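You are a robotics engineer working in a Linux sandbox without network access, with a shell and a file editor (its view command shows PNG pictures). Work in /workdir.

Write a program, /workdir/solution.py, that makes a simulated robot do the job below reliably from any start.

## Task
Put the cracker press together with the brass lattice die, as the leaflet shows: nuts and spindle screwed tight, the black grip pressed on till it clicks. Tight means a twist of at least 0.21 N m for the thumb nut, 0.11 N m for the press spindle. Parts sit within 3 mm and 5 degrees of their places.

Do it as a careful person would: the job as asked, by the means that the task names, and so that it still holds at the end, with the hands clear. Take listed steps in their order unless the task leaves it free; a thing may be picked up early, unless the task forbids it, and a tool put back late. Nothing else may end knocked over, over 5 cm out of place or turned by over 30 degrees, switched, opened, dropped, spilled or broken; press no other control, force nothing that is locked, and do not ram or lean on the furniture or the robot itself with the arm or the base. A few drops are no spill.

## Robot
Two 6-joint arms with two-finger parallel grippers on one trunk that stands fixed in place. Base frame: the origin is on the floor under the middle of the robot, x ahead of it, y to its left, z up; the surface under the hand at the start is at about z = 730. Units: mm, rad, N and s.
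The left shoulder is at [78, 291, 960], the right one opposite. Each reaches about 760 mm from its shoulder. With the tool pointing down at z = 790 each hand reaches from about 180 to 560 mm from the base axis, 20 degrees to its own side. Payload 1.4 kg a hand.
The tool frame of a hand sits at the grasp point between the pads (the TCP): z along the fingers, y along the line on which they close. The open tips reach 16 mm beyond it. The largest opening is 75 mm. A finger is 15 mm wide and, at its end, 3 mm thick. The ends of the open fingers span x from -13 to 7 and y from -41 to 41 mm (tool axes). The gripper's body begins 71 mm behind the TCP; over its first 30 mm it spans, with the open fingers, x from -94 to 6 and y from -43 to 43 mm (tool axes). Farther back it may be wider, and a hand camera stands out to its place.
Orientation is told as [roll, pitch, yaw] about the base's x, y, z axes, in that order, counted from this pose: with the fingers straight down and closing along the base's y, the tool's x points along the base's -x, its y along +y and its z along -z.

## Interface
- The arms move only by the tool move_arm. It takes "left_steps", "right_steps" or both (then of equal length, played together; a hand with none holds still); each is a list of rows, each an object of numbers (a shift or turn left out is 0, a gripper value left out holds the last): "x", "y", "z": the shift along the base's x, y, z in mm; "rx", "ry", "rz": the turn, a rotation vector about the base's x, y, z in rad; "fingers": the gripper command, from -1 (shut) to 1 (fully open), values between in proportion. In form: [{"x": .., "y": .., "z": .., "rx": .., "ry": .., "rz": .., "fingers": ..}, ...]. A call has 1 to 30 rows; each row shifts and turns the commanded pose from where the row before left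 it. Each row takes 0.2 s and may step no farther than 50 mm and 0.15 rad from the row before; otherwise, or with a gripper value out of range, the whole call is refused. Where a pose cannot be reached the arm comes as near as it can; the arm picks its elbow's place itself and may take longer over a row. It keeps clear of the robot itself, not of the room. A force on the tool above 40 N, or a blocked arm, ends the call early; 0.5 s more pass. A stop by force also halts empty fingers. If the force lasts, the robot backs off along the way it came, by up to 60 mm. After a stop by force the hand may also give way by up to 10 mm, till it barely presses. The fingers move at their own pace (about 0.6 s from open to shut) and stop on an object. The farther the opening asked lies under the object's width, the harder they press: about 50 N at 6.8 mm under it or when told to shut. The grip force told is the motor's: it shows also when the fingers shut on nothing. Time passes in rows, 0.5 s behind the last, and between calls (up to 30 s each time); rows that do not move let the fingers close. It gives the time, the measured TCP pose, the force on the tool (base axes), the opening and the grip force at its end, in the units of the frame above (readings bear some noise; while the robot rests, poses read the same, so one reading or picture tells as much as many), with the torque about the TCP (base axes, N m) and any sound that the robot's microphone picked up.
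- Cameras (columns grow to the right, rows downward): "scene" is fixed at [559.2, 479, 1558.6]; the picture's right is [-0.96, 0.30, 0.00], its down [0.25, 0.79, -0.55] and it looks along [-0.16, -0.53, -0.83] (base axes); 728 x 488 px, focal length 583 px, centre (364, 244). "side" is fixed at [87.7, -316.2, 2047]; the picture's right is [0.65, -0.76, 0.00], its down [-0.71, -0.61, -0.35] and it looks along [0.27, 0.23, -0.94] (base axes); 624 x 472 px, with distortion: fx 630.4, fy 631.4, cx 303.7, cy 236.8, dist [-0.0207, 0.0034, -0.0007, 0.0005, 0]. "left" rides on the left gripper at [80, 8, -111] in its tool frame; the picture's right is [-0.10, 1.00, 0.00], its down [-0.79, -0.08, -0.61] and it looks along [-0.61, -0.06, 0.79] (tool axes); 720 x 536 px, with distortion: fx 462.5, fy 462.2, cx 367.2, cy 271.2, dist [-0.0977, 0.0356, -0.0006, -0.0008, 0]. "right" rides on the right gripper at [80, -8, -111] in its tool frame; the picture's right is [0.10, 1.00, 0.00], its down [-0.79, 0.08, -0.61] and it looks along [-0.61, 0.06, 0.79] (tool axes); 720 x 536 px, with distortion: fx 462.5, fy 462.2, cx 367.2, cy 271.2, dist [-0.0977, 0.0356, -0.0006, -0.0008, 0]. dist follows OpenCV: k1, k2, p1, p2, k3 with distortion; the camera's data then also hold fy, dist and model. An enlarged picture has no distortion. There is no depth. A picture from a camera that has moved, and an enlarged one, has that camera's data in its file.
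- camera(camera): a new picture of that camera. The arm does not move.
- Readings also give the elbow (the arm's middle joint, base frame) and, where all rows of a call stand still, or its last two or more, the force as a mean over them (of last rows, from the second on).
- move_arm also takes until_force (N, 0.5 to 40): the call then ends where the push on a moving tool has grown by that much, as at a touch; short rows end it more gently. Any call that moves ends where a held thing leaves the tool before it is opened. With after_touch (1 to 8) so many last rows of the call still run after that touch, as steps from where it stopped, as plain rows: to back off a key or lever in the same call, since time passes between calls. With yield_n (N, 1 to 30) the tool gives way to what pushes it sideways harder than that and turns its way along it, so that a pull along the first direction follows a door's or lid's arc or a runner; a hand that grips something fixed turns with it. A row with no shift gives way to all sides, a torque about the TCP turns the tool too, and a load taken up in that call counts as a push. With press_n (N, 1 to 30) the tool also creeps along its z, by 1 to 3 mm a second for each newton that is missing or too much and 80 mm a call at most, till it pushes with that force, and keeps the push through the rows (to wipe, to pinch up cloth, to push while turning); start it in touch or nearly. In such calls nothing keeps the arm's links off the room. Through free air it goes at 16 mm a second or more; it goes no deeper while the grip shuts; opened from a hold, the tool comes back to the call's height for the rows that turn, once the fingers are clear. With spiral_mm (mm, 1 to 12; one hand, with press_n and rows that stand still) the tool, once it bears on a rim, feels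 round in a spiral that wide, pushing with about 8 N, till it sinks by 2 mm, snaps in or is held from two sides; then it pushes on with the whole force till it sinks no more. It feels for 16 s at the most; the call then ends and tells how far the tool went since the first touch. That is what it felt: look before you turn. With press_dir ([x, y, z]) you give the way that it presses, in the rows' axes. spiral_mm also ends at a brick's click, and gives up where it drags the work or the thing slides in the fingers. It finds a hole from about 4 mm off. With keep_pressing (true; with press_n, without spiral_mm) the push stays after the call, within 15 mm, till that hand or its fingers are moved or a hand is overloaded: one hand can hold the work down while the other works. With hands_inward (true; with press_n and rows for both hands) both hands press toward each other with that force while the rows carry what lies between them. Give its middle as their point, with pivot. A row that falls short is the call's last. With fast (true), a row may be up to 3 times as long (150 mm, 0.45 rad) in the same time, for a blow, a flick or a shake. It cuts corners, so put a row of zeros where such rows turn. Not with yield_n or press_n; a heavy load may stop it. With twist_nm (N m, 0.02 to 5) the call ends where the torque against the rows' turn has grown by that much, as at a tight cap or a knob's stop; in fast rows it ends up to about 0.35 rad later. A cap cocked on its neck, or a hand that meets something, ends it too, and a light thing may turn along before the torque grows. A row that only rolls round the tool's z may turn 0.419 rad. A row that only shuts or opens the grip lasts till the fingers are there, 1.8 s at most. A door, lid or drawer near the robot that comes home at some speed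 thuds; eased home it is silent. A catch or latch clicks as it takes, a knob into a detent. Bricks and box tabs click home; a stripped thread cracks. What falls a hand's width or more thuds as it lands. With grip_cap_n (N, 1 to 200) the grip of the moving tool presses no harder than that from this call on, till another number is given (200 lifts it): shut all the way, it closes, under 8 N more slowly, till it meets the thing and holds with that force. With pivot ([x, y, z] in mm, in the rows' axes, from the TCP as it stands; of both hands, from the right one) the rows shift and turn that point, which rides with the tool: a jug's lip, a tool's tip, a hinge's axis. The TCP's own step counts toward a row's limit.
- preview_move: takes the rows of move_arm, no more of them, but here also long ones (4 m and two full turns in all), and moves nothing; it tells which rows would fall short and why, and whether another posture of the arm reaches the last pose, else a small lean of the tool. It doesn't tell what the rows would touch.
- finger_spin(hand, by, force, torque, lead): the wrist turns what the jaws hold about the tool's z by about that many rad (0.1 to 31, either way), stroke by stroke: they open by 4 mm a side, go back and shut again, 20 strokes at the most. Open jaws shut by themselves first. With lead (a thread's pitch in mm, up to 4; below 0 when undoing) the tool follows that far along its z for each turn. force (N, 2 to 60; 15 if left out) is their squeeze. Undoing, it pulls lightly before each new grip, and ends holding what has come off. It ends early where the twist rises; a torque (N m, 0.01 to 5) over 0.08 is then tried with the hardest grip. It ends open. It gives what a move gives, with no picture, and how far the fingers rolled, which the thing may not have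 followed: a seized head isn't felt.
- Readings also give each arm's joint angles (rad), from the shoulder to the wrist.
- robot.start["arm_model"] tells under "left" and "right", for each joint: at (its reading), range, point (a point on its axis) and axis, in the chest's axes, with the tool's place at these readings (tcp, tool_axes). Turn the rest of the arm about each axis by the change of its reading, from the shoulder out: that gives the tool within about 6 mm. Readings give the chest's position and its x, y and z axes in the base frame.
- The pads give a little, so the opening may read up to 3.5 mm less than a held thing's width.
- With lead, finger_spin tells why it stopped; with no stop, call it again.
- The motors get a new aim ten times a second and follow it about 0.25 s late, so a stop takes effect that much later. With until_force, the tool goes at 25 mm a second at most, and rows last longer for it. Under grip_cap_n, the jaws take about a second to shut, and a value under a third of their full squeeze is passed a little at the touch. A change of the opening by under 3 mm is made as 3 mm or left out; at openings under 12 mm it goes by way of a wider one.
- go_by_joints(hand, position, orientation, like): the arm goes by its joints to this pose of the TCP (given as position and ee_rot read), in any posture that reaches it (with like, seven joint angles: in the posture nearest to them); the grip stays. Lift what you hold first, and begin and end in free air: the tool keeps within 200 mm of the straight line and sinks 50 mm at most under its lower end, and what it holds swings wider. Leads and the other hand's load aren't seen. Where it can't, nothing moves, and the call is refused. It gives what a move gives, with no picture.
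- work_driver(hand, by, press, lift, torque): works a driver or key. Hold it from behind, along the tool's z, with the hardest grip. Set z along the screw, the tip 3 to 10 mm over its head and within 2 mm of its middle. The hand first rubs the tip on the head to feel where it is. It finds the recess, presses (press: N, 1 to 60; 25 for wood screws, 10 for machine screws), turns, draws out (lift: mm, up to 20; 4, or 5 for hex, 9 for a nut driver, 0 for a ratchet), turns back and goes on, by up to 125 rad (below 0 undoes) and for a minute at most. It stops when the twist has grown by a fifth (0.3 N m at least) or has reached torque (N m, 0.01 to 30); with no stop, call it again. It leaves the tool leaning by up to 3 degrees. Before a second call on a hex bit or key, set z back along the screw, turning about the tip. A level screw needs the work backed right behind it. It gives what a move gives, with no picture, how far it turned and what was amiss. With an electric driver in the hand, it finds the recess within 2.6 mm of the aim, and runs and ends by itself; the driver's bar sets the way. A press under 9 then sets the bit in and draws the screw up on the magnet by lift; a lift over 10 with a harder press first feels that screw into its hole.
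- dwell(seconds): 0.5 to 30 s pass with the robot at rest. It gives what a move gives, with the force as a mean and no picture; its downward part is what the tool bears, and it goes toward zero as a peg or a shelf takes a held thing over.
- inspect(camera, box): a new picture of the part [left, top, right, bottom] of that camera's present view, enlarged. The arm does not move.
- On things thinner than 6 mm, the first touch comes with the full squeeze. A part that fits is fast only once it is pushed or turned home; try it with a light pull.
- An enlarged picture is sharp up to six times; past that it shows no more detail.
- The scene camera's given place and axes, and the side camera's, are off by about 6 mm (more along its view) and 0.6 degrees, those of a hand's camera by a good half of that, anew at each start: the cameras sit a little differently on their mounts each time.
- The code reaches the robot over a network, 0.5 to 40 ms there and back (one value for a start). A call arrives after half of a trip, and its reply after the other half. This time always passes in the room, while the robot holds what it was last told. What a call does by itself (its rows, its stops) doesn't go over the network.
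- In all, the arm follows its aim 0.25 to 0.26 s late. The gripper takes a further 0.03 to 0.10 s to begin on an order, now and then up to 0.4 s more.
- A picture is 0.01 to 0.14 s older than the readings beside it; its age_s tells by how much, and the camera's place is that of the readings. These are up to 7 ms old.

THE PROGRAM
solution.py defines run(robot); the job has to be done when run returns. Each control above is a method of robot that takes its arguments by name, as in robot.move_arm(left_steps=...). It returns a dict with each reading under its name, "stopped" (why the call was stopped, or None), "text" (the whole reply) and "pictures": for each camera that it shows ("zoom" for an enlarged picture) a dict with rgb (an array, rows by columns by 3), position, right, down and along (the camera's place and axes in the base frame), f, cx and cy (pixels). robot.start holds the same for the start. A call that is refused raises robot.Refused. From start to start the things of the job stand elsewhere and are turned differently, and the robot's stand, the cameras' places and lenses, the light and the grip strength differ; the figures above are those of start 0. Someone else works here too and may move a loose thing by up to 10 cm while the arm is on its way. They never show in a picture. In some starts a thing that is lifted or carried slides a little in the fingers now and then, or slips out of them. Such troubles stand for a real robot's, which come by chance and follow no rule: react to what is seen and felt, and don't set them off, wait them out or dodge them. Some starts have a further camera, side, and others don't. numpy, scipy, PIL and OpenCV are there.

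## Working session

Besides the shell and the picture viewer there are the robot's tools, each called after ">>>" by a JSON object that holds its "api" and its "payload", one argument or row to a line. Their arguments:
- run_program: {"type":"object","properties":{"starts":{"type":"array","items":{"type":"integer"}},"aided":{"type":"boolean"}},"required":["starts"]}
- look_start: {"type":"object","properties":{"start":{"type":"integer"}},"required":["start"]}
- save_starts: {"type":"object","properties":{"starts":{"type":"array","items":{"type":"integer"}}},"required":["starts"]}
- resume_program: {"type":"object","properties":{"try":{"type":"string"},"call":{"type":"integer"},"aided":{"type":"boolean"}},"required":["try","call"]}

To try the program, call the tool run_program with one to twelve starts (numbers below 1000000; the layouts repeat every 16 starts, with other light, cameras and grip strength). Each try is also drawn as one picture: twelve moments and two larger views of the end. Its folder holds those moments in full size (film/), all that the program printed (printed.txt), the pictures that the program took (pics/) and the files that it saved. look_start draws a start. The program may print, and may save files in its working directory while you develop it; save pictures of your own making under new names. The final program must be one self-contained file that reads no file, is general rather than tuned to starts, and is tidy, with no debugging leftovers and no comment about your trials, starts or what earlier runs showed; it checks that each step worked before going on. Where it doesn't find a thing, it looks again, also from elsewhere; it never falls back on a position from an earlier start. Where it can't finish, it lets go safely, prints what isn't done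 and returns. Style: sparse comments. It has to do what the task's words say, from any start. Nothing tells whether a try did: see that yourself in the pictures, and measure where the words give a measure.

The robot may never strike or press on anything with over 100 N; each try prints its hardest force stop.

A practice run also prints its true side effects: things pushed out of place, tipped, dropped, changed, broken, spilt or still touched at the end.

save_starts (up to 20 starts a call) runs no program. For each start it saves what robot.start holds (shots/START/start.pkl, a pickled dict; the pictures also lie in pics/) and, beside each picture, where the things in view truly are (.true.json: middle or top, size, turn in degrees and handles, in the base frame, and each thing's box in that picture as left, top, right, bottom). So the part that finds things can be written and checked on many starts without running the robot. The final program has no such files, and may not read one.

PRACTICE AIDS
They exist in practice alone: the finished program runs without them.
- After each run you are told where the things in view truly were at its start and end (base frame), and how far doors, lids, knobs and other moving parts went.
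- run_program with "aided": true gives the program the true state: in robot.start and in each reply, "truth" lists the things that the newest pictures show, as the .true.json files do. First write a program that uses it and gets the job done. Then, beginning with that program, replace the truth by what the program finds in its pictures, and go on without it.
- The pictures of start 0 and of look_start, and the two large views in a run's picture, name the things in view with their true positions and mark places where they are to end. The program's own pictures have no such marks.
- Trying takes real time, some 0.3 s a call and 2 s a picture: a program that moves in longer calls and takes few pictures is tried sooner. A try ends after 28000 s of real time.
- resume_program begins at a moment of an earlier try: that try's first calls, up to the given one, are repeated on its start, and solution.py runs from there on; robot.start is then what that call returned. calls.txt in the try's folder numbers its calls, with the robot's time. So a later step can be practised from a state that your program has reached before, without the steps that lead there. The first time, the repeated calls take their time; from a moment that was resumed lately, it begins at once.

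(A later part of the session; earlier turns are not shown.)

```bash
cd /workdir; cat src/e_find.py
```

```text
# ---------------------------------------------------------------- finding things

NEAR = [(-130, 90), (-100, 260), (60, 250), (100, 90)]
FAR = [(-130, 0), (-100, 380), (80, 380), (110, 0)]


def seek_stand(view, doubt):
    """Where the stand seems to be, going by its red body and then by its edges: pose and score."""
    red = cv2.GaussianBlur(view.red().astype(np.float32), (0, 0), 2)
    red[[0, -1]] = red[:, [0, -1]] = 0
    body = np.vstack([s.skin(30) for s in STAND[:4]]) * (0.92, 0.95, 1)
    places = np.array([(x, y, BOARD) for x in range(300, 720, 12) for y in range(-330, 340, 12)])
    guesses = []
    for yaw in np.arange(-pi / 2, pi / 2, pi / 12):
        share = sample(red, view.pixel(places[:, None] + apply(spin(yaw), body))).mean(1)
        guesses.append((share.max(), shift(*places[share.argmax()]) @ spin(yaw)))
    guesses.sort(key=lambda g: -g[0])
    found = [locate(view, STAND, T, doubt + spread(8, 8, 0, 0, 0, 0.08))[:2] for _, T in guesses[:3]]
    return max(found, key=lambda f: f[1])


def stood(view, T):
    """The upright pose on the board that a pose seen with some error stands for."""
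    x, y, _ = view.on_level(view.pixel(apply(T, 60 * UP)), BOARD + 60)[0]
    return shift(x, y, BOARD) @ spin(wrap(atan2(T[1, 0], T[0, 0]), pi))


def square(half, step=2.5):
    g = np.arange(-half, half, step)
    return np.stack(np.meshgrid(g, g, [0], indexing="ij"), -1).reshape(-1, 3)


def rest(kind, tilt, yaw=0.0, level=0.0):
    """A part's pose with its middle over the origin and its lowest point at the level."""
    T = spin(yaw) @ tip(tilt) @ shift(*-kind.middle)
    return shift(z=level - apply(T, kind.cloud)[:, 2].min()) @ T


@lru_cache(maxsize=None)
def rests(kind, odd=False):
    """How a part usually lies, or else how it may when it has fallen over or off the board."""
    def ways(tilt, level):
        if kind is YOKE:
            return [rest(kind, 0, a, level) for a in np.arange(18) * pi / 18 if tilt == 0]
        n = 1 if tilt in (0, pi) else 16 if kind.lies else 10
        return [rest(kind, tilt, a, level) for a in np.arange(n) * 2 * pi / n]

    if not odd:
        return ways(kind.lies, 0)
    places = [(t, z) for t in (0, pi / 2, pi, *kind.leans) for z in (0, TABLE - BOARD) if (t, z) != (kind.lies, 0)]
    return [T for t, z in places + [(0.6, TABLE - BOARD)] * (kind is NUT) for T in ways(t, z)]


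def refutations(thing, refuted):
    return sum(t.kind is thing.kind and norm(t.middle - thing.middle) < 25 for t in refuted)


def likeness(kind, tints):
    miss = np.minimum(tints, (9, 0.9, 0.7)) - np.array(kind.tint)
    return np.exp(-0.5 * ((miss / (0.45, 0.22, 0.24)) ** 2).sum(-1))


class Survey:
    """Finds parts by how their edges and colours agree over several views."""

    def __init__(self, views, centre, known):
        self.views, self.centre, self.known = views, centre, list(known)
        for v in views:
            v.flow = packed(np.dstack([2 * cv2.GaussianBlur(v.grain, (0, 0), 2), np.ones((v.h, v.w), np.float32)]))
            v.flow[v.covered() > 0] = v.flow[[0, -1]] = v.flow[:, [0, -1]] = 0
            v.busy = packed(cv2.GaussianBlur(norm(v.grain, axis=2), (0, 0), 2))
            del v.grain
            for thing in known:
                self.mask(v, thing)
            r, g, b = cv2.split(np.log(cv2.GaussianBlur(v.rgb, (0, 0), 1).astype(np.float32) + 6))
            tints = np.dstack([g, r - g, g - b])
            board = (v.flow[..., 2] > 0) & (v.paint([slab(160, 290, -1, 0, x=-20)], shift(*centre)) > 0)
            v.tints = packed(tints - np.median(tints[board if board.sum() > 3000 else v.covered() == 0][::7], axis=0))

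    @staticmethod
    def mask(view, thing):
        view.flow[cv2.dilate(view.paint(thing.kind.shape, thing.T), np.ones((7, 7))) > 0] = 0

    def share(self, view, thing):
        """How much of a thing the view has in sight."""
        X = apply(thing.T, thing.kind.core)
        return sample(view.flow, view.pixel(X))[:, 2].mean() * (norm(X[0] - view.eye) < 560)

    def best_views(self, thing, n):
        def merit(v):
            return self.share(v, thing) ** 2 * v.f[0] / norm(v.eye - thing.middle)
        return sorted((v for v in self.views if self.share(v, thing) > 0.5), key=merit)[:-n - 1:-1]

    def votes(self, views, kind, T, offsets):
        """How well a part's edges agree with the views, for each shift from a pose."""
        total, mid = np.zeros((len(offsets), 2)), apply(T, kind.middle)
        for v in views:
            X, uv, normal = bare_edges(v, [*kind.shape, *kind.marks], T, 7)
            X, uv, normal = (a[np.linspace(0, len(X) - 1, 64).astype(int)] for a in (X, uv, normal))
            J = pixel_jacobian(v, np.vstack([X, mid]), mid)
            U = (offsets @ (J[:-1] - J[-1])[..., :3].reshape(-1, 3).T).reshape(len(offsets), -1, 2)
            U += uv - v.pixel(mid) + v.pixel(mid + offsets)[:, None]
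            weights = np.zeros((len(X), 3, 2), np.float32)
            weights[:, :2, 0], weights[:, 2, 1] = doubled(normal), 1
            total += sample(v.flow, U).reshape(len(offsets), -1) @ weights.reshape(-1, 2) / len(X)
        return total[:, 0] / (total[:, 1] + 0.1 * len(views) + 0.05)

    def chart(self, kind, odd, tile):
        """Where in a square a part may lie: by its edges if it can lie only one way, else by its colour."""
        T, offsets = shift(*tile) @ rests(kind)[0], square(60)
        X = apply(T, kind.middle) + offsets - 4 * odd * UP
        views = [v for v in self.views if norm(X.mean(0) - v.eye) < 540 and sample(v.flow, v.pixel(X[::37]))[:, 2].mean() > 0.08]
        if not odd and len(rests(kind)) == 1:
            return self.votes(views, kind, T, offsets).reshape(48, 48)
        total, weight = np.zeros(len(X)), 0.5
        for v in views:
            uv = v.pixel(X)
            free = sample(v.flow, uv)[:, 2]
            total, weight = total + free * sample(v.busy, uv) * likeness(kind, sample(v.tints, uv)), weight + free
        return (total / weight).reshape(48, 48)

    def places(self, kind, odd):
        xs, ys = (-140, -20, 100), range(-300 - 120 * odd, 301, 120)
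        chart = np.block([[self.chart(kind, odd, self.centre + (x, y, 0)) for y in ys] for x in xs])
        if odd or len(rests(kind)) > 1:
            chart = cv2.GaussianBlur(chart, (0, 0), kind.size / 11)
        peaks = np.argwhere((chart == cv2.dilate(chart, np.ones((13, 13)))) & (chart > 0.4 * chart.max()))
        peaks = sorted(peaks, key=lambda p: -chart[tuple(p)])[:6]
        return [self.centre + (xs[0] - 60 + 2.5 * i, ys[0] - 60 + 2.5 * j, 0) for i, j in peaks]

    def borne(self, kind, T, reach):
        """False for a pose at the table's level where the board is, or at the board's where it is not."""
        place = (apply(T, kind.middle) - self.centre)[:2]
        beyond = np.max([BOARD_EDGES[0] - place, place - BOARD_EDGES[1]])
        return beyond > -reach - 12 if apply(T, kind.cloud)[:, 2].min() < BOARD - 6 else beyond < reach + 5

    def pin(self, kind, poses, reach):
        """The likeliest of some poses, each within reach of where it is given, as a thing with its merit."""
        views, offsets, found = self.best_views(Thing(kind, poses[0]), 5), square(reach), []
        poses = [T for T in poses if self.borne(kind, T, reach)] or poses
        if not views:
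            return Thing(kind, poses[0], 0)
        for T in poses:
            votes = self.votes(views, kind, T, offsets)
            found.append((votes.max(), shift(*offsets[votes.argmax()]) @ T))
        found.sort(key=lambda f: -f[0])
        thing = max((self.polish(views, kind, T) for vote, T in found[:3] if vote >= found[0][0] - 0.2), key=lambda t: t.merit)
        if kind is SPINDLE and threaded_end(views, thing.T) > 0:
            thing = self.polish(views, kind, thing.T @ shift(z=63) @ tip(pi))
        tints = [np.median(sample(v.tints, v.pixel(apply(thing.T, kind.core))), axis=0) for v in views]
        thing.merit *= likeness(kind, np.median(tints, axis=0)) ** 0.5
        return thing

    def polish(self, views, kind, T):
        """Climb to the best agreement by small turns about the part's middle."""
        upright, mid = abs(float(T[2, 2])), shift(*kind.middle)
        askew = 0.1 < upright < 0.99
        axes = [UP] * (upright < 0.99 or kind in (YOKE, GRIP)) + [np.cross(UP, T[:3, 2])] * askew
        offsets, vote = np.vstack([square(2.1, 1) + z * UP for z in ((-1.5, 0, 1.5) if askew else (0,))]), 0
        for step in (0.3, 0.15, 0.08, 0.04, 0.02):
            for w in [0 * UP] + [s * step * axis for axis in axes for s in (1, -1)]:
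                trial = nudge(T @ mid, np.r_[0, 0, 0, w]) @ inv(mid)
                votes = self.votes(views, kind, trial, offsets)
                if votes.max() > vote:
                    vote, T = votes.max(), shift(*offsets[votes.argmax()]) @ trial
        others = [(t.kind.shape, t.T) for t in self.known if norm(t.middle - T[:3, 3]) < 220]
        outline_found = np.median([fit([v], kind.shape, T, spread(1.5, 1.5, 1, 0.02, 0.02, 0.03), (3, 2, 1.5, 1), others)[1]
                                   for v in views[:3]])
        return Thing(kind, T, np.sqrt(vote * outline_found))

    def search(self, kind, refuted, lenient):
        """The likeliest place of a part that two views agree on; places that a close look has refuted come last."""
        best, rank = None, 0
        for odd in (False, True):
            poses = rests(kind) + rests(kind, True) * odd
            for place in self.places(kind, odd):
                thing = self.pin(kind, [shift(*place) @ T for T in poses], 6 if len(poses) == 1 else 0.45 * kind.size)
                thing.merit *= 0.85 if odd else 1
                trust = thing.merit * 0.6 ** refutations(thing, refuted)
                likely = thing.merit > kind.least or lenient and trust > 0.27
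                if (likely and trust > rank and len(self.best_views(thing, 2)) == 2
                        and not any(thing.overlaps(t) for t in self.known)):
                    best, rank = thing, trust
            if rank > 1.35 * kind.least:
                break
        if best:
            self.note(best)
        return best

    def note(self, thing):
        self.known.append(thing)
        for v in self.views:
            self.mask(v, thing)


def bossed(views, T):
    """How much speaks for a thumb nut's boss being on the side where the pose has it."""
    total = 0
    for v in views:
        at = locate(v, NUT.shape, T, spread(1.5, 1.5, 1.5, 0.05, 0.05, 0.05), (), 2)[0]
        _, uv, normal = visible_edges(v, NUT.shape[:1], at, [(NUT.shape[1:], at)], 2)
        if len(uv) > 1:
            off, clear = nearest_edges(v, uv, normal, 1)
            total += (clear * (abs(off) < 1.2) - 0.45).sum()
    return total


def threaded_end(views, T):
    """Below 0 if the spindle's lower end is the one that shows stripes across it."""
    stripes = []
    for z0 in (6.5, 44.5):
        steps = []
        for v in views:
            x, y, _ = apply(inv(T), v.eye)
            X = apply(T, [[(5.8 * cos(a), 5.8 * sin(a), z) for z in z0 + np.arange(0, 11.5, 0.5)]
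                          for a in atan2(y, x) + np.linspace(-0.7, 0.7, 5)])
            shown = ~hidden(SPINDLE.shape[1:2], T, X.reshape(-1, 3), v.eye, -1.5).reshape(X.shape[:2])
            shown &= sample(v.flow, v.pixel(X))[..., 2] > 0.5
            tone = sample(v.tone, v.pixel(X)).mean(2)
            steps += list(abs(2 * tone[:, 3:-3] - tone[:, :-6] - tone[:, 6:])[shown[:, :-6] & shown[:, 6:]])
        stripes.append(np.median(steps) if len(steps) > 20 else 4.0)
    return np.log((stripes[1] + 0.5) / (stripes[0] + 0.5))


class Finder(Cell):
    """Keeps track of the stand and the loose parts."""

    stale, refuted = False, ()

    @property
    def missing(self):
        return list((Counter(PARTS) - Counter(t.kind.plain for t in self.things)).elements())

    def find_stand(self):
        def pictures():
            fixed = [c for c in ("scene", "side") if c in self.robot.start["pictures"]]
            if self.stand is None:
                yield from (View(self.robot.start["pictures"][c]) for c in fixed)
            for arm in self.arms:
                self.park(arm)
            yield from (View(self.call("camera", camera=c)["pictures"][c]) for c in fixed)
            for arm in self.arms:
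                self.travel(arm, PARK * (-1, 1, 1, 1, 1, 1))
                yield arm.look()
                self.park(arm)

        for view in pictures():
            T, score = seek_stand(view, spread(4, 4, 8, 0.01, 0.01, 0.01))
            P("stand", round(score, 2), stood(view, T)[:3, 3])  # DEV
            if score > (0.5 if self.fixed[2:] else 0.6):
                return stood(view, T)
        raise Trouble("the stand is nowhere to be seen")

    def sighted(self, arm):
        stops = [(apply(self.stand, 110 * UP), swing, 35, 300) for swing in (0, 35, -35)]
        return any(view.anchored > 0.52 for stop in stops for view in self.tour(arm, [stop]))

    def expect_stand(self, arm):
        if not self.sighted(arm):
            raise Trouble("the stand is not where it was")

    def check_stand(self):
        """Take new bearings if a hand does not see the stand where it should."""
        if not all(map(self.sighted, self.arms)):
            was, self.stand = self.stand, self.find_stand()
            for thing in self.fixed:
                if thing.kind is not LEAFLET:
                    thing.T = self.stand @ inv(was) @ thing.T
            for arm in self.arms:
                arm.forget()
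                self.calibrate(arm)

    def on_stand(self):
        return self.around(self.stand, *[t for t in self.fixed if t.kind in (FRAME, YOKE)])

    def anchor(self, arm, view, *others):
        """Correct the arm's errors by how the view shows the stand."""
        yoked = any(t.kind is YOKE for t in self.fixed)
        return arm.anchor(view, YOKED if yoked else STAND, self.stand, self.on_stand() + list(others))

    def peer(self, arm, target, swing, tilt, distance, thing=None):
        """Look at a point, from a side that is swung so far from the arm's own."""
        x, y, _ = target - arm.chain.base
        self.face(arm, target, atan2(y, x) + rad(swing), rad(tilt), distance, thing)
        view = arm.look()
        view.anchored = self.anchor(arm, view)
        view.__dict__.pop("grain", None)
        return view

    def tour(self, arm, stops):
        views = []
        self.park(self.other(arm))
        for stop in stops:
            with suppress(NoWay):
                views.append(self.peer(arm, *stop))
        return views

    def calibrate(self, arm):
        for _ in range(3):
            views = self.tour(arm, [(apply(self.stand, 90 * UP), *way) for way in
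                                    ((0, 20, 330), (35, 35, 300), (-35, 35, 300), (0, 50, 270), (0, 10, 270))])
            P("calibrate", arm.side, np.round([v.anchored for v in views], 2), np.degrees(arm.x[OFFSET]), arm.x[BASE])  # DEV
            good = [v for v in views if v.anchored > (0.52 if self.fixed[2:] else 0.6)]
            if len(good) >= 3:
                return good
            arm.forget()
        raise Trouble(f"the {arm.side} hand cannot make out the stand")

    def survey(self, views=()):
        """Find all parts that are still loose, looking from more places while one is missing."""
        views, before = list(views), [Thing(t.kind.plain, t.T, t.merit) for t in self.loose if t.merit]
        for swing, spots in ((0, NEAR), (35, NEAR + FAR), (-35, NEAR + FAR)):
            for arm in self.arms:
                views += self.tour(arm, [(self.centre + (x, -arm.chain.s * y, 10), swing, 5, 310) for x, y in spots])
            survey = Survey(views, self.centre, self.fixed)
            self.loose = [t for t in before if self.still_there(survey, t)]
            for thing in self.loose:
                survey.note(thing)
            self.loose += filter(None, [survey.search(kind, self.refuted, swing < 0) for kind in self.missing])
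            P("survey", [(t.kind.name[-6:], round(float(t.merit), 2), *self.where(t)) for t in self.loose])  # DEV
            self.stash("survey", (self.stand, self.fixed, self.loose, [v.lean() for v in views]))  # DEV
            if not self.missing:
                break
        self.stale = False

    @staticmethod
    def still_there(survey, thing):
        if not survey.best_views(thing, 1):
            return True
        seen = survey.pin(thing.kind, [thing.T], 5)
        thing.T = seen.T
        return seen.merit > thing.least

    def find(self, kind):
        if self.stale:
            self.survey()
        things = [t for t in self.loose if t.kind is kind]
        if not things:
            raise Trouble(f"the {kind.name} is nowhere to be seen")
        return things

    def examine(self, arm, thing):
        """Look at a loose part from close by, mend its pose and see that its neighbours are still there."""
        kind, tricky = thing.kind, thing.kind in (NUT, SPINDLE) or float(thing.T[2, 2]) < 0.99
        poses = [thing.T] + [shift(*thing.middle[:2], BOARD) @ T for T in rests(kind) + rests(kind, True)] * tricky
        views = []
        for ways in ([(0, 5)], [(35, 15), (-35, 15), (0, -5)])[tricky:]:
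            views += self.tour(arm, [(thing.middle, swing, tilt, 250 + kind.height / 2, thing) for swing, tilt in ways])
            survey = Survey(views, self.centre, [t for t in self.things if t is not thing and t.kind is not LEAFLET])
            seen = survey.pin(kind, poses, 8)
            if seen.merit > thing.least:
                break
        flipped = seen.T @ shift(z=2 * kind.pad) @ tip(pi)
        if kind is NUT and bossed(views, flipped) > bossed(views, seen.T):
            seen = survey.pin(kind, [T for T in [flipped, *poses] if T[:3, 2] @ flipped[:3, 2] > 0.8], 8)
        gone = [t for t in self.loose if t is not thing and not refutations(t, self.refuted) and any(self.missed(v, t) for v in views)]
        P("examine", kind.name, round(seen.merit, 2), self.where(seen), "gone", [t.kind.name for t in gone])  # DEV
        self.stash("examine", (self.stand, self.fixed, [seen] + self.loose, [v.lean() for v in views]))  # DEV
        if seen.merit > thing.least:
            thing.T = seen.T
        elif survey.best_views(thing, 1) and refutations(thing, self.refuted) < 2:
            gone.append(thing)
        if gone:
            self.lose(*gone)
        thing.examined = True

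    def lose(self, *things):
        self.refuted += things
        for thing in things:
            thing.merit = 0
        raise Trouble(f"the {things[-1].kind.name} is not where it was")

    def missed(self, view, thing):
        """Whether a thing should show plainly in a view and does not."""
        shape, others = thing.kind.shape, self.around(thing.T, thing)
        if norm(view.eye - thing.middle) > 420:
            return False
        if len(visible_edges(view, shape, thing.T, others)[0]) < 0.85 * len(bare_edges(view, shape, thing.T, 4)[0]):
            return False
        return locate(view, shape, thing.T, spread(2.5, 2.5, 1, 0.03, 0.03, 0.08), others, 2)[1] < 0.2

    def stash(self, name, data):  # DEV
        import dbg  # DEV
        dbg.stash(f"s{self.robot.n:04d}_{name}", *data)  # DEV

    def where(self, thing):  # DEV
        return [int(x) for x in np.round(thing.middle - self.centre)] + [int(np.degrees(lean(thing.T)))]  # DEV
```

```bash
cd /workdir; cat src/f_hand.py
```

```text
# ---------------------------------------------------------------- handling


def unspun(T, like):
    """The pose T without its spin about its own axis, counted from another pose."""
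    return pose(between(like[:3, 2], T[:3, 2]) @ like[:3, :3], T[:3, 3])


def alike(kind, T, like):
    """Of the poses in which a part looks as it does at T, the one nearest to another pose."""
    if kind.sides:
        return min(T @ spins(kind.sides), key=lambda S: norm(diff(S, like)[3:]))
    return unspun(T, like)


class Handler(Finder):
    """Takes parts and sets them down."""

    def snap(self, name, view, items):  # DEV
        import dbg  # DEV
        dbg.snap(f"v{self.robot.n:04d}_{name}", view, items)  # DEV

    def holds(self, arm):
        return arm.load is not None and abs(arm.gap + 1 - arm.load.kind.width) < 5

    def grasp(self, arm, thing, tool):
        kind = thing.kind
        wide = kind is GRIP and all(self.room(arm, shift(z=z) @ tool, 75, skip=[thing], alone=True) > 6 for z in (0, 15, 30))
        self.approach(arm, shift(z=kind.hover) @ tool, 75 if wide else kind.width + 12)
        level = abs(thing.T[2, 2]) > 0.99 or abs(thing.T[2, 2]) < 0.1 and kind.lies
        slop = spread(3, 3, 0.1, 0.001, 0.001, 0.05) if level else spread(3, 3, 2, 0.06, 0.06, 0.08)
        for near in (False, True):
            view = arm.look()
            cov = spread(1.5, 1.5, 0.8, 0.008, 0.008, 0.02) if near else arm.doubt(arm.seeming(view, thing.T)) + slop
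            T, score, _ = locate(view, kind.shape, thing.T, cov, self.around(thing.T, thing))
            P("  seen", kind.name, round(score, 2), dd(T, thing.T))  # DEV
            self.snap("seen", view, [(kind.shape, T)])  # DEV
            if score > (0.45 if near else 0.3):
                tool, thing.T = alike(kind, T, thing.T) @ inv(thing.T) @ tool, T
            elif not near or score < 0.15 and not refutations(thing, self.refuted):
                self.lose(thing)
            if not near:
                arm.reach(shift(z=kind.hover - 14) @ tool)
                arm.settle(shift(z=kind.hover - 14) @ tool, 1.5, tries=3)
                arm.reach(tool)
            arm.settle(tool, 1.0, tries=4)
            P("  at", dd(arm.tool, tool))  # DEV
        if norm(diff(arm.tool, tool)[:3]) > 7:
            raise Trouble(f"the hand is held up on its way to the {kind.name}")
        arm.fingers(0, grip_cap_n=kind.squeeze)
        pad = thing.T @ shift(z=kind.pad)
        off = diff(inv(arm.tool) @ pad, inv(tool) @ pad)
        arm.load = Thing(kind, nudge(inv(tool) @ pad, off * (1, 0, 1, 0, 1, 0)) @ shift(z=-kind.pad))
        P("  gap", kind.name, arm.gap, arm.reading("gripper_force"))  # DEV
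        if not self.holds(arm):
            arm.load = None
            arm.fingers(kind.width + 12)
            raise Trouble(f"the fingers missed the {kind.name}")
        (self.loose if thing in self.loose else self.fixed).remove(thing)

    def take(self, arm, thing, tool):
        with self.trying(tool):
            self.grasp(arm, thing, tool)
        self.lift(arm)
        self.check_load(arm)

    def lift(self, arm):
        """Go straight up, far enough to bring the load off the stand if it is there."""
        kind, T = arm.load.kind, arm.carrying(arm.x)
        rise = kind.hover + 5
        if norm(T[:2, 3] - self.stand[:2, 3]) < 70:
            rise = max(5, BOARD + kind.seat + kind.entry + 20 - T[2, 3])
        arm.reach(shift(z=rise) @ arm.tool)

    def check_load(self, arm):
        """See how the part sits in the fingers, and where the stand is. Gives how clearly the stand showed."""
        load, kind = arm.load, arm.load.kind
        if not self.holds(arm):
            raise Trouble(f"the {kind.name} has left the fingers")
        view = arm.look()
        expected = view.tool @ load.T
        hiding = self.around(expected)
        T, score, _ = locate(view, kind.shape, expected, spread(1.2, 1.2, 1.2, 0.015, 0.015, 0.015), hiding)
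        first = score  # DEV
        if score < 0.6:
            wider = locate(view, kind.shape, expected, self.slide_doubt(view.tool, expected), hiding)
            if wider[1] > score + 0.1:
                T, score, _ = wider
        was = load.T  # DEV
        if score > 0.35:
            load.T = inv(view.tool) @ (T if kind.sides or kind is GRIP else unspun(T, expected))
        seen = 0
        if norm(T[:2, 3] - self.stand[:2, 3]) < 90:
            seen = self.watch(arm) if kind is YOKE else self.anchor(arm, view, (kind.shape, T))
        P("  load", kind.name, round(first, 2), round(score, 2), round(seen, 2), dd(load.T, was), arm.gap)  # DEV
        self.snap("load", view, [(kind.shape, arm.tool @ load.T)] + self.around(self.stand))  # DEV
        return seen

    @staticmethod
    def slide_doubt(tool, T):
        """Covariance of a held part's pose if it may have slid or swung between the pads."""
        x, y, z = tool[:3, :3].T
        modes = np.array([[*4 * x, 0, 0, 0], [*4 * z, 0, 0, 0], 0.12 * np.r_[np.cross(y, T[:3, 3] - apply(tool, PAD)), y]])
        return modes.T @ modes + spread(0.5, 0.5, 0.5, 0.01, 0.01, 0.01)

    def watch(self, arm):
        """Let the other hand's camera tell where this hand's load is."""
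        other = self.other(arm)
        if norm(other.q - PARK) < 0.2:
            return 0
        view = other.look()
        self.anchor(other, view, (arm.load.kind.shape, arm.carrying(arm.x)))
        return arm.learn(arm.carrying, view, arm.load.kind.shape, self.around(self.stand))

    def insert(self, arm, seat, last):
        kind = arm.load.kind
        goal = kind.apparent(alike(kind, seat, last @ arm.load.T), apply(last, CAMERA))

        def at(z, x=0.0, y=0.0, yaw=0.0):
            return arm.relaxed(shift(x, y, z) @ goal @ spin(yaw) @ inv(arm.load.T), kind.play)

        def error():
            self.check_load(arm)
            P("    err", dd(arm.carrying(arm.x), goal), arm.reading("wrist_force"))  # DEV
            return offset()

        def offset():
            return arm.carrying(arm.x)[:3, 3] - goal[:3, 3]

        def stir(z, centre, radius, enough):
            """Circle wider and wider until the part is felt to sink."""
            for k in range(4):
                t = np.linspace(k, k + 1, 10 + 2 * k)[1:]
                r, a = radius * t / 4, 2 * pi * t
                yaw = 0.003 * r * np.sin(1.6 * a) * (kind is YOKE)
                arm.trace([at(z, *p) for p in zip(centre[0] + r * np.cos(a), centre[1] + r * np.sin(a), yaw)])
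                P("      turn", k, offset(), arm.reading("wrist_force"))  # DEV
                if offset()[2] < enough - 0.5:
                    break
            arm.reach(at(z, *centre), None, pace=4)

        def sinks(z, enough, rounds, recentre):
            """Stir the part until it is seen to be low enough."""
            centre = np.zeros(2)
            for radius in range(6, 6 + rounds):
                off = error()
                if off[2] < enough:
                    return True
                centre = np.clip(centre - recentre * off[:2], -5, 5)
                stir(z, centre, radius, enough)
            return error()[2] < enough

        def slide_to_middle():
            """Take out the play that the part has on its seat."""
            lead = np.zeros(2)
            for _ in range(4):
                if norm(offset()[:2]) < 1:
                    break
                lead -= np.clip(1.2 * offset()[:2], -2, 2)
                arm.reach(at(0, *lead), -1.0 * UP, rows=4)
                error()

        def check_way():
            if min(slack(arm.joints_for(at(z))) for z in (kind.drop, kind.entry + 20)) < 0 \
                    or self.room(arm, at(kind.drop), arm.gap, alone=True) < -1.5:
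                raise Trouble(f"the {kind.name} sits badly in the fingers")

        check_way()
        self.travel(arm, arm.joints_near(at(kind.entry + 20)))
        if kind is YOKE:
            self.face(self.other(arm), apply(self.stand, 175 * UP), 0, rad(70), 240)
        if self.check_load(arm) < 0.35:
            arm.reach(at(kind.entry + 10), pace=6)
            if self.check_load(arm) < 0.35:
                raise Trouble("the stand is not where it was")
        for overshoot in (3, 1.5, 4):
            check_way()
            z = max(kind.entry - kind.sunk - overshoot, 0)
            arm.reach(at(kind.entry + 5), pace=6)
            arm.settle(at(kind.entry + 5), 1.0, tries=4)
            arm.reach(at(z), -1.0 * UP, rows=5)
            if sinks(z, kind.entry - kind.sunk, 3, 0.7):
                break
            arm.reach(at(kind.entry + 14))
            self.check_load(arm)
        else:
            raise Trouble(f"the {kind.name} would not go in")
        arm.reach(at(kind.drop), -1.5 * UP * (not kind.drop), pace=6, rows=3)
        if not sinks(kind.drop, kind.drop + 3, 4, 0):
            raise Trouble(f"the {kind.name} would not go home")
        if kind in (DIE, BARREL, COLLAR):
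            slide_to_middle()

    def release(self, arm):
        load, arm.load = arm.load, None
        thing = Thing(load.kind.plain, arm.tool @ load.T)
        arm.trim = np.zeros(6)
        arm.follow([arm.q] * 2, ())
        arm.fingers(load.kind.width + 4)
        arm.reach(shift(z=load.kind.hover + load.kind.drop) @ arm.tool, pace=8)
        return thing

    def free_spots(self, kind, near):
        """Rest poses on the board, the roomy and near ones first."""
        spots = []
        for x, y in itertools.product(range(-150, 100, 25), range(-250, 251, 25)):
            p = self.centre + (x, y, 0)
            room = min(t.clearance(np.array([p + z * UP for z in (5, 25, 65)]).T, 120) for t in self.things)
            if room > kind.size / 2 + 12:
                spots.append((0.15 * norm((p - near)[:2]) - min(room - kind.size / 2, 50), p))
        spots.sort(key=lambda s: s[0])
        apart = []
        for _, p in spots:
            if all(norm(p - q) > 70 for q in apart):
                apart.append(p)
        return [shift(*p) @ T for p in apart for T in rests(kind.plain)[::2]]

    def set_down(self, arm, tool):
        self.travel(arm, arm.joints_near(shift(z=30) @ tool))
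        T = tool @ arm.load.T
        self.check_load(arm)
        arm.reach(T @ inv(arm.load.T), -1.5 * UP, pace=5)
        self.loose.append(self.release(arm))

    def put_back(self, arm):
        """Lay the load on a free spot of the board."""
        kind = arm.load.kind
        for lift, T in itertools.product((0, 5, 12), self.free_spots(kind, arm.tool[:3, 3])):
            tools = spun(kind, shift(z=lift) @ T, inv(arm.load.T))
            tool = self.easiest(arm, self.options(arm, tools, 35), 35, kind.width + 4, [])[1]
            if tool is not None:
                return self.set_down(arm, tool)
        raise NoWay(f"no place to lay the {kind.name} down")

    def foresee(self, thing, seat, coming):
        """What it will cost to bring a part to its seat once some others are on the stand."""
        now, self.fixed = self.fixed, [*self.fixed, *coming]
        cost, self.fixed = self.plan(thing, seat)[0], now
        return cost

    def shunt(self, thing, seat, coming=()):
        """Lay a part anew so that it can be brought to its seat in one grasp; False if there is no way."""
        plain, best = thing.kind, (np.inf,)
        kinds = [plain] + [plain.held_at(*end) for end in plain.ends]
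        self.loose.remove(thing)
        for i, T in enumerate(self.free_spots(plain, thing.middle)):
            if i > 80 or i > 20 and best[0] < 25:
                break
            onward = self.foresee(Thing(plain, T), seat, coming)
            for kind in kinds if onward < best[0] - 2 else ():
                cost, *way = self.plan(Thing(kind, thing.T), T)
                best = min(best, (cost + onward, kind, T, *way), key=lambda b: b[0])
        self.loose.append(thing)
        if best[0] == np.inf:
            return False
        _, thing.kind, T, arm, first, last = best
        P("shunt", best[0], thing.kind.pad, self.where(Thing(plain, T)))  # DEV
        self.take(arm, thing, first)
        self.set_down(arm, alike(plain, T, last @ arm.load.T) @ inv(arm.load.T))
        return True

    def seated(self, kind, seat, near=None):
        """Whether a part is seen in its place. One that is seen askew there counts as loose."""
        def views():
            if near:
                yield near, near.look()
            for swing, arm in itertools.product((0, 35), self.arms):
                yield from ((arm, view) for view in self.tour(arm, [(due.middle, swing, 15, 240, due)]))

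        due, askew = Thing(kind, shift(z=kind.drop * bool(kind.pitch)) @ seat), []
        doubt = spread(1, 1, 2, 0.03, 0.03, 0.02 + 0.3 * (kind is GRIP))
        for arm, view in views():
            self.anchor(arm, view, (kind.shape, due.T))
            expected = kind.apparent(due.T, view.eye)
            T, score, _ = locate(view, kind.shape, expected, doubt, self.around(seat))
            P("  seated", kind.name, round(score, 2), dd(T, expected))  # DEV
            self.snap("seated", view, [(kind.shape, T)] + self.around(self.stand))  # DEV
            off = T[:3, 3] - expected[:3, 3]
            if score > 0.45 and norm(off[:2]) < 2.8 and abs(off[2]) < 2.8 + bool(kind.pitch) and lean(T) < rad(5):
                self.fixed.append(due)
                return True
            T, score, _ = locate(view, kind.shape, shift(z=4) @ due.T, doubt + spread(4, 4, 4, 0.1, 0.1, 0), self.around(seat))
            if score > 0.55 and apply(T, kind.middle)[2] > due.middle[2]:
                askew.append(Thing(kind, T, score))
        if len(askew) > 1:
            self.loose.append(max(askew, key=lambda t: t.merit))
        return False
```

```bash
cd /workdir; cat src/g_job.py; cat tmp/whole.py
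```

```text
# ---------------------------------------------------------------- the job

# Grip forces (N). On a screw the pads slip at 0.01 to 0.015 N m a newton, which sets the twist.
LIGHT, FIRM = 12, 34
AMPLE_TWIST = 0.5  # N m as read, the joints' friction included


class Wrench:
    """One hand turning a screw on the stand, stroke by stroke."""

    def __init__(self, job, kind, y):
        self.job, self.kind, self.seat, self.thing = job, kind, job.seat(kind, y), job.mounted(kind, y)
        self.arm, self.start, self.span = self.sweep()
        P("sweep", self.arm.side, self.span, np.degrees(acos(-self.start[2, 2])))  # DEV
        job.expect_stand(self.arm)
        job.approach(self.arm, self.at(0, 25), kind.width + 14)
        self.gauge()

    @property
    def height(self):
        return self.thing.T[2, 3] - self.seat[2, 3]

    def sink(self, by):
        self.thing.T = shift(z=max(self.height - by, 0)) @ self.seat

    def at(self, angle, lift=0.0):
        return self.seat @ shift(z=self.height + lift) @ spin(-angle) @ inv(self.seat) @ self.start

    def sweep(self):
        """The longest clear stroke about the axis: the arm, its first tool pose and the angle."""
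        def clear(arm, tool, skip):
            return self.job.room(arm, tool, self.kind.width + 14, skip=[self.thing, *skip], enough=10, alone=True) >= 10

        kind, best, step = self.kind, (0, None), 0.07
        for arm, tilt in itertools.product(self.job.arms, kind.turn_tilts):
            run = []
            for heading in np.arange(2.2, -2.2, -step):
                tool = pose(aim(heading, tilt), apply(self.seat, kind.turn_at * UP)) @ shift(z=-kind.turn_depth)
                qs = [arm.joints_for(shift(z=z) @ tool) for z in (0, 10, 35)]
                fine = (min(map(slack, qs)) > 0.06 and qs[1][2] > 0.65
                        and clear(arm, tool, [self.job.mounted(YOKE)]) and clear(arm, shift(z=7) @ tool, []))
                run = run + [tool] if fine else []
                merit = min(len(run) - 4, 27) - 20 * abs(tilt - kind.turn_tilts[0])
                if merit > best[0]:
                    best = merit, (arm, run[0], step * (len(run) - 1))
        if best[1] is None:
            raise NoWay(f"no room to turn the {self.kind.name}")
        return best[1]

    def gauge(self):
        """See how far the screw stands above its seat."""
        view = self.arm.look()
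        self.job.anchor(self.arm, view)
        doubt = spread(0.5, 0.5, 1.5, 0.003, 0.003, 0.003)
        T, score, _ = locate(view, self.kind.shape, self.thing.T, doubt, [(YOKED, self.job.stand)])
        self.job.snap("gauge", view, [(YOKED, self.job.stand), (self.kind.shape, T)])  # DEV
        P("  gauge", self.kind.name, round(score, 2), dd(T, self.seat)[:3], "count", round(self.height, 2), self.job.robot.screws(0))  # DEV
        seen = T[2, 3] - self.seat[2, 3] if score > 0.3 else self.height
        self.sink(0.5 * (self.height - seen))
        return seen

    def check(self, angle, within):
        if norm(diff(self.arm.tool, self.at(angle))[:3]) > within:
            P("OFF", angle, dd(self.arm.tool, self.at(angle)), dd(self.arm.read, self.arm.cmd), self.arm.trim, self.arm.q, self.arm.reading("wrist_force"))  # DEV
            raise Trouble(f"the hand is pushed off the {self.kind.name}")

    def grip(self, squeeze):
        self.arm.reach(self.at(0), pace=6, rows=3)
        self.arm.settle(self.at(0), 1.5, tries=4)
        self.check(0, 8)
        P("    grip", dd(self.arm.tool, self.at(0))[:3])  # DEV
        self.arm.fingers(0, grip_cap_n=squeeze)
        if abs(self.arm.gap + 1 - self.kind.width) > 5:
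            raise Trouble(f"the fingers missed the {self.kind.name}")

    def turn(self, angles):
        """Gives the angle reached, which is short of the last where the robot takes a slip for a loss."""
        try:
            self.arm.trace([self.at(angle) for angle in angles])
            return angles[-1]
        except Stopped:
            return max(diff(self.at(0), self.arm.tool)[5], 0)

    def swing_back(self, angle):
        self.arm.fingers(self.kind.width + 14)
        self.arm.resync()
        self.check(angle, 14)
        self.arm.trace([self.at(angle, 3), self.at(angle, 6)] + [self.at((1 - t) * angle, 6) for t in eased(angle / 0.14)])

    def leave(self):
        self.arm.fingers(self.kind.width + 14)
        self.arm.reach(shift(z=25) @ self.arm.tool_at(self.arm.goal))

    def wind(self, depth):
        """Turn with a light grip by as much as takes the screw so far down. Gives how high it is then seen."""
        strokes = int(2 * pi * depth / self.kind.pitch / self.span) + 1
        angle = 2 * pi * depth / self.kind.pitch / strokes
        for _ in range(strokes):
            self.grip(LIGHT)
            turned = self.turn(angle * eased(angle / 0.14))
            P("    stroke", round(turned, 2), self.arm.gap, self.arm.reading("gripper_force"), self.arm.reading("torque")[2], dd(self.arm.tool, self.at(turned))[:3])  # DEV
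            self.swing_back(turned)
            self.sink(turned / (2 * pi) * self.kind.pitch)
        return self.gauge()

    def run_down(self):
        """Stop at the seat without a twist, so that the yoke stays level."""
        for _ in range(4 + int(1.5 * self.height / self.kind.pitch)):
            if self.height < 0.25:
                return
            self.wind(min(self.height, self.kind.pitch))
        raise Trouble(f"the {self.kind.name} does not run down")

    def snug(self):
        """Go on until the screw is seen to stay down while the fingers slide round it for a whole turn."""
        seen = self.wind(self.height + 0.6)
        for _ in range(6):
            before, seen = seen, self.wind(self.kind.pitch)
            if before - seen < 0.45 * self.kind.pitch and seen < 2:
                return
        raise Trouble(f"the {self.kind.name} does not come to its seat")

    def drag(self):
        """How far the stand has turned along with the screw."""
        stand, view = self.job.stand, self.arm.look()
        mode = 0.07 * np.r_[np.cross(UP, (stand - self.seat)[:3, 3]), UP]
        doubt = self.arm.doubt(self.arm.seeming(view, stand)) + np.outer(mode, mode) + spread(1.5, 1.5, 0, 0, 0, 0)
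        T, score, _ = locate(view, YOKED, stand, doubt, self.job.on_stand())
        self.note = round(score, 2), dd(T, stand)[[0, 1, 5]]  # DEV
        return -diff(T, stand)[5] * (score > 0.35)

    def tighten(self):
        """Turn on with a firm grip until the pads slip, the twist reads ample or it takes the stand along."""
        angles = np.arange(0.16, self.span, 0.16)
        self.arm.reach(self.at(0), pace=6, rows=3)  # DEV
        self.arm.settle(self.at(0), 1.5, tries=3)  # DEV
        base = [(self.arm.trace([self.at(a - 0.08), self.at(a)]), self.arm.reading("torque")[2])[1] for a in angles]  # DEV
        self.swing_back(angles[-1])  # DEV
        for _ in range(int(2 / angles[-1]) + 1):
            self.grip(FIRM)
            for angle in angles:
                self.check(self.turn([angle - 0.08, angle]), 12)
                drag = self.drag()
                P("    piece", round(angle, 2), self.arm.gap, self.arm.reading("gripper_force"), round(self.arm.reading("torque")[2] - base[list(angles).index(angle)], 2), round(base[list(angles).index(angle)], 2), *self.note, self.job.robot.truth.get("press stand", {}).get("yaw"), self.job.robot.screws(0)[1:])  # DEV
                if self.arm.reading("torque")[2] > AMPLE_TWIST or drag > rad(5):
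                    return
            self.swing_back(angles[-1])
        if any("crack" in sound for sound in self.job.heard):
            raise Trouble(f"the {self.kind.name} has stripped its thread")


class Job(Handler):
    """Builds the press step by step."""

    def seat(self, kind, y=0.0):
        return self.stand @ shift(0, y, kind.seat) @ spin(pi / 2 * (kind is YOKE))

    def prepare(self):
        self.stand = self.find_stand()
        self.centre = self.stand[:3, 3].copy()
        self.fixed = [Thing(FRAME, self.stand), Thing(LEAFLET, shift(*self.centre))]
        for arm in self.arms:
            score = arm.find_fingers(self.robot.start["pictures"][arm.side])
            P("fingers", round(score, 2))  # DEV
        self.survey([view for arm in self.arms for view in self.calibrate(arm)])

    def fetch(self, kind, seat):
        """Pick a part up so that it can go on its seat: the arm, and its tool pose there."""
        for _ in range(4):
            thing, (cost, arm, first, last) = min(((t, self.plan(t, seat)) for t in self.find(kind)), key=lambda p: p[1][0])
            if not thing.examined:
                self.examine(arm or self.nearest(thing), thing)
                cost, arm, first, last = self.plan(thing, seat)
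            P("plan", kind.name, arm and arm.side, round(cost, 1), arm and np.degrees([acos(-first[2, 2]), acos(-last[2, 2])]))  # DEV
            if arm:
                self.take(arm, thing, first)
                return arm, last
            if not self.shunt(thing, seat):
                break
        raise Trouble(f"no way to bring the {kind.name} to the stand")

    def nearest(self, thing):
        return min(self.arms, key=lambda arm: norm(thing.middle - arm.chain.base))

    def make_way(self):
        """Lay the spindle anew if it would be hard to take once the yoke is on."""
        coming = [Thing(YOKE, self.seat(YOKE))] + [Thing(NUT, self.seat(NUT, y)) for y in (ROD, -ROD)]
        thing, = self.find(SPINDLE)
        if self.foresee(thing, self.seat(SPINDLE), coming) > 12:
            self.examine(self.nearest(thing), thing)
            self.shunt(thing, self.seat(SPINDLE), coming)

    def place(self, kind, y=0.0):
        seat = self.seat(kind, y)
        if kind in self.missing and self.seated(kind, seat):
            return
        arm, last = self.fetch(kind, seat)
        with self.trying(last):
            self.insert(arm, seat, last)
        self.release(arm)
        if not self.seated(kind, seat, arm):
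            raise Trouble(f"the {kind.name} does not sit right")

    # ------------------------------------------------------------ screwing

    def mounted(self, kind, y=0.0):
        return min((t for t in self.fixed if t.kind is kind), key=lambda t: norm(t.T[:3, 3] - self.seat(kind, y)[:3, 3]))

    def screw(self, kind, y, *stages):
        wrench = Wrench(self, kind, y)
        for stage in stages:
            stage(wrench)
        wrench.leave()

    def pressing_pose(self, thing):
        """The arm and the tool pose that bear on a part's top with the least give."""
        ways = []
        for arm, tilt in itertools.product(self.arms, rad(np.arange(15, 66, 5))):
            for tool in spun(thing.kind, thing.T, shift(z=thing.kind.height) @ pose(aim(0, tilt)) @ shift(-5, 0, -16)):
                q = arm.joints_for(tool)
                give = arm.chain.jacobian(q)[2] * -38 / STIFFNESS
                if min(slack(q), slack(q + give), slack(arm.joints_for(shift(z=30) @ tool))) > 0.03:
                    ways.append((abs(give).max(), arm, tool))
        for _, arm, tool in sorted(ways, key=lambda w: w[0]):
            if self.room(arm, tool, 0, skip=[thing], alone=True) > 10:
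                return arm, tool
        raise NoWay(f"no room to press the {thing.kind.name}")

    def click(self):
        """Press on the grip with shut fingers, harder and harder, until it is heard to snap home."""
        arm, tool = self.pressing_pose(self.mounted(GRIP))
        self.expect_stand(arm)
        self.approach(arm, shift(z=20) @ tool, 0)
        self.anchor(arm, arm.look())
        arm.reach(shift(z=4) @ tool)
        arm.settle(shift(z=4) @ tool, 1.0, tries=3)
        arm.reach(tool, -3 * UP, rows=3)
        self.heard = [sound for sound in self.heard if "snap" in sound]
        lead = np.zeros(2)
        try:
            for force in (7, 11, 15, 19, 23, 27, 30, 30):
                arm.reach(shift(*lead) @ tool, -1.2 * force * UP, rows=6, press_n=force, press_dir=[0, 0, -1])
                P("  press", force, arm.reading("wrist_force"), dd(arm.tool, tool), self.heard)  # DEV
                off = diff(arm.tool, tool)[:2]
                if self.heard or norm(off) > 9:
                    break
                lead -= 0.7 * off
            arm.reach(tool, rows=6)
        except Trouble:
            if not self.heard:
                raise
        finally:
            arm.reach(shift(z=30) @ tool, pace=8)
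            arm.resync()
        if not self.heard:
            raise Trouble("the grip did not click")

    # ------------------------------------------------------------ the whole

    def free_hands(self):
        for arm in self.arms:
            if not self.holds(arm):
                arm.load = None
                if arm.reading("gripper_force") > 2:
                    arm.fingers(arm.gap + 12)
            arm.withdraw()
        for arm in self.arms:
            if arm.load:
                self.park(self.other(arm))
                self.put_back(arm)
        for arm in self.arms:
            self.park(arm)

    def recover(self):
        self.stale = True
        self.free_hands()
        if self.stand is not None:
            self.check_stand()

    def steps(self):
        yield "find the parts", self.prepare
        for kind in (DIE, RING, BARREL, PISTON, COLLAR):
            yield f"set in the {kind.name}", partial(self.place, kind)
        yield "lay the spindle ready", self.make_way
        yield "put the yoke on", partial(self.place, YOKE)
        for y in (ROD, -ROD):
            yield "start a thumb nut", partial(self.place, NUT, y)
            yield "run a thumb nut down", partial(self.screw, NUT, y, Wrench.run_down)
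        yield "snug a thumb nut", partial(self.screw, NUT, -ROD, Wrench.snug)
        for y in (ROD, -ROD):
            yield "tighten a thumb nut", partial(self.screw, NUT, y, Wrench.snug, Wrench.tighten)
        yield "start the spindle", partial(self.place, SPINDLE)
        yield "screw the spindle tight", partial(self.screw, SPINDLE, 0, Wrench.snug, Wrench.tighten)
        yield "put the grip on", partial(self.place, GRIP)
        yield "press the grip home", self.click

    def attempt(self, step):
        self.shunned = []
        for tries in range(8):
            try:
                if tries:
                    self.recover()
                return step()
            except (Trouble, ValueError, LookupError, ArithmeticError, cv2.error) as trouble:
                P(__import__("traceback").format_exc()) if not isinstance(trouble, Trouble) else 0  # DEV
                P("TROUBLE", trouble, self.robot.n, self.now["time_s"])  # DEV
                last = trouble
        raise Trouble(last)

    def work(self, skip=0):
        steps = list(self.steps())
        for i, (name, step) in enumerate(steps):
            if i < skip:  # DEV
                continue  # DEV
            self.mark(i, name)  # DEV
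            try:
                self.attempt(step)
            except Trouble as trouble:
                print(f"Stopped, as {trouble}. Not done:", "; ".join(dict.fromkeys(name for name, _ in steps[i:])))
                break
        for _ in range(3):
            with suppress(Trouble):
                return self.free_hands()

    def mark(self, i, name):  # DEV
        import dbg  # DEV
        P("=====", i, name)  # DEV
        dbg.checkpoint(self, f"{i:02d}")  # DEV


def run(robot):
    cv2.setNumThreads(1)
    Job(robot).work()
import os; os.environ['OPENBLAS_NUM_THREADS']='1'
from dbg import *
import traceback
def run(robot):
    cv2.setNumThreads(1); spy=Spy(robot); job=Job(spy)
    try: job.work()
    except Exception: P(traceback.format_exc()); print(traceback.format_exc()[-600:])
    P('END',spy.n,job.now['time_s'],time.process_time()); print('t',job.now['time_s'])
```

```bash
cd /workdir; grep -h TROUBLE runs/052_*/log.txt | head; cat tmp/pc.py; python3 tmp/pc.py $(ls runs | grep ^047) 2>&1 | cut -c1-220 | head -60
```

```text
TROUBLE the thumb nut is not where it was 262 323.0
TROUBLE the thumb nut is not where it was 293 379.7
import sys,re,numpy as np
for run in sys.argv[1:]:
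    print(run); rows=[]; side=''
    def flush():
        global rows
        if rows:
            a=np.array([r[0] for r in rows]); t=[r[1] for r in rows]
            print(' ',step,side,'F',round(a[:,2].mean()),'gap %.1f-%.1f'%(a[:,1].min(),a[:,1].max()),'dT mean %.2f max %.2f'%(a[3:,3].mean() if len(a)>3 else 0,a[:,3].max()),'score %.2f'%a[:,5].min(),'yaw %.1f %.1f'%(a[:,8].min(),a[:,8].max()),'n',len(a),t[0],'>',t[-1])
        rows=[]
    for l in open(f'/workdir/runs/{run}/log.txt'):
        if l.startswith('    piece'):
            h,t=l.split(']',1); rows.append(([float(x) for x in h.replace('[',' ').split()[1:]],re.sub(r"\.0\b|, 0\)|[()\[\],]|'sp'",'',t.strip())))
        elif l.startswith('====='): flush(); step=l.split()[1]
        elif l.startswith('sweep'): flush(); side=l.split()[1][0]
        elif l.startswith('TROUBLE'): flush(); print('  ',step,l.strip()[8:60])
    flush()
047_start64
  13 l F 30 gap 28.1-28.9 dT mean 0.35 max 0.84 score 0.47 yaw -0.7 1.0 n 13 None  > None 
  14 r F 29 gap 27.7-29.3 dT mean 0.28 max 0.51 score 0.60 yaw -2.8 0.7 n 13 None  > None 
  16 r F 30 gap 27.0-27.4 dT mean 0.38 max 0.59 score 0.55 yaw -3.1 0.7 n 13 None  > None 
047_start65
   8 the thumb nut is not where it was 255 336.8
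   8 the thumb nut is not where it was 286 394.3
  13 l F 35 gap 27.9-29.1 dT mean 0.28 max 0.78 score 0.63 yaw -0.1 2.5 n 13 None  > None 
  14 r F 34 gap 27.9-29.1 dT mean 0.11 max 0.43 score 0.47 yaw -3.4 0.1 n 13 None  > None 
  16 l F 34 gap 27.3-27.3 dT mean 0.16 max 0.33 score 0.54 yaw -3.9 2.5 n 13 None  > None 
   17 stopped in row 5 (right hand): the held thing left t
047_start66
   1 the lattice die is not where it was 46 86.2
   4 stopped in row 5 (left hand): the held thing left th
  13 l F 30 gap 28.1-29.2 dT mean 0.18 max 0.33 score 0.52 yaw -0.2 1.8 n 13 None  > None 
  14 r F 30 gap 28.1-29.2 dT mean 0.24 max 0.44 score 0.54 yaw -1.6 0.1 n 13 None  > None 
  16 l F 28 gap 27.0-27.4 dT mean 0.37 max 0.37 score 0.63 yaw 0.1 2.7 n 4 None  > None 
   16 the hand is pushed off the spindle 1408 2378.2
  16 l F 30 gap 26.6-27.4 dT mean 0.28 max 0.37 score 0.65 yaw -1.8 2.9 n 5 None  > None 
   16 the hand is pushed off the spindle 1505 2533.7
  16 l F 28 gap 27.0-27.0 dT mean 0.00 max 0.35 score 0.65 yaw 2.1 2.6 n 2 None  > None 
   16 the hand is pushed off the spindle 1633 2756.1
   16 the hand is pushed off the spindle 1673 2835.7
  16 l F 28 gap 27.0-27.0 dT mean 0.00 max 0.33 score 0.62 yaw 1.7 1.7 n 1 None  > None 
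   16 the hand is pushed off the spindle 1761 2984.3
   16 the hand is pushed off the spindle 1820 3095.4
   16 the hand is pushed off the spindle 1842 3145.1
   16 the hand is pushed off the spindle 1872 3205.4
047_start68
   2 the sealing ring is not where it was 75 132.3
  13 l F 31 gap 27.9-29.1 dT mean 0.27 max 0.62 score 0.61 yaw 0.2 1.4 n 13 None  > None 
  14 r F 31 gap 27.9-29.1 dT mean 0.22 max 0.46 score 0.53 yaw -0.6 0.5 n 13 None  > None 
  16 r F 32 gap 27.0-27.3 dT mean 0.35 max 0.55 score 0.35 yaw -1.8 2.3 n 13 None  > None 
047_start71
  13 l F 30 gap 28.0-29.1 dT mean 0.19 max 0.39 score 0.59 yaw 0.0 2.8 n 13 None  > None 
  14 r F 31 gap 27.7-29.1 dT mean 0.25 max 0.43 score 0.54 yaw -1.6 -0.2 n 13 None  > None 
  16 r F 30 gap 27.2-27.4 dT mean 0.31 max 0.51 score 0.49 yaw -5.3 0.2 n 7 None  > None 
047_start72
  13 l F 34 gap 27.9-29.0 dT mean 0.28 max 0.53 score 0.55 yaw -0.1 1.3 n 13 None  > None 
  14 r F 32 gap 27.3-29.0 dT mean 0.16 max 0.51 score 0.55 yaw -0.6 0.8 n 13 None  > None 
  16 l F 32 gap 27.1-27.3 dT mean 0.26 max 0.41 score 0.58 yaw -2.5 3.1 n 13 None  > None 
   17 the grip is not where it was 1249 2182.1
047_start76
  13 l F 33 gap 26.7-29.1 dT mean 0.28 max 0.60 score 0.52 yaw -0.2 2.7 n 13 None  > None 
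  14 r F 32 gap 27.3-28.7 dT mean 0.23 max 0.45 score 0.57 yaw -2.5 0.3 n 13 None  > None 
   15 the spindle is not where it was 907 1498.0
  16 r F 32 gap 26.3-27.3 dT mean 0.37 max 0.51 score 0.54 yaw -3.3 0.4 n 13 None  > None 
   16 the hand is pushed off the spindle 1217 2038.8
   16 the hand is pushed off the spindle 1269 2139.3
   16 the hand is pushed off the spindle 1315 2222.0
  16 r F 33 gap 27.0-27.2 dT mean 0.39 max 0.61 score 0.51 yaw -3.1 1.4 n 13 None  > None 
047_start78
  13 l F 32 gap 27.9-29.2 dT mean 0.29 max 0.51 score 0.63 yaw -0.9 1.0 n 13 None  > None 
  14 r F 33 gap 27.8-28.9 dT mean 0.17 max 0.51 score 0.65 yaw -0.8 0.6 n 13 None  > None 
  16 l F 33 gap 26.8-27.1 dT mean 0.27 max 0.44 score 0.55 yaw -1.3 1.8 n 13 None  > None 
047_start80
  13 l F 29 gap 28.0-28.8 dT mean 0.17 max 0.35 score 0.57 yaw 0.2 2.3 n 13 None  > None 
  14 r F 29 gap 28.0-28.8 dT mean 0.17 max 0.40 score 0.58 yaw -1.0 0.6 n 13 None  > None 
  16 r F 31 gap 27.2-27.2 dT mean 0.16 max 0.43 score 0.52 yaw -2.2 0.6 n 13 None  > None 
047_start84
```

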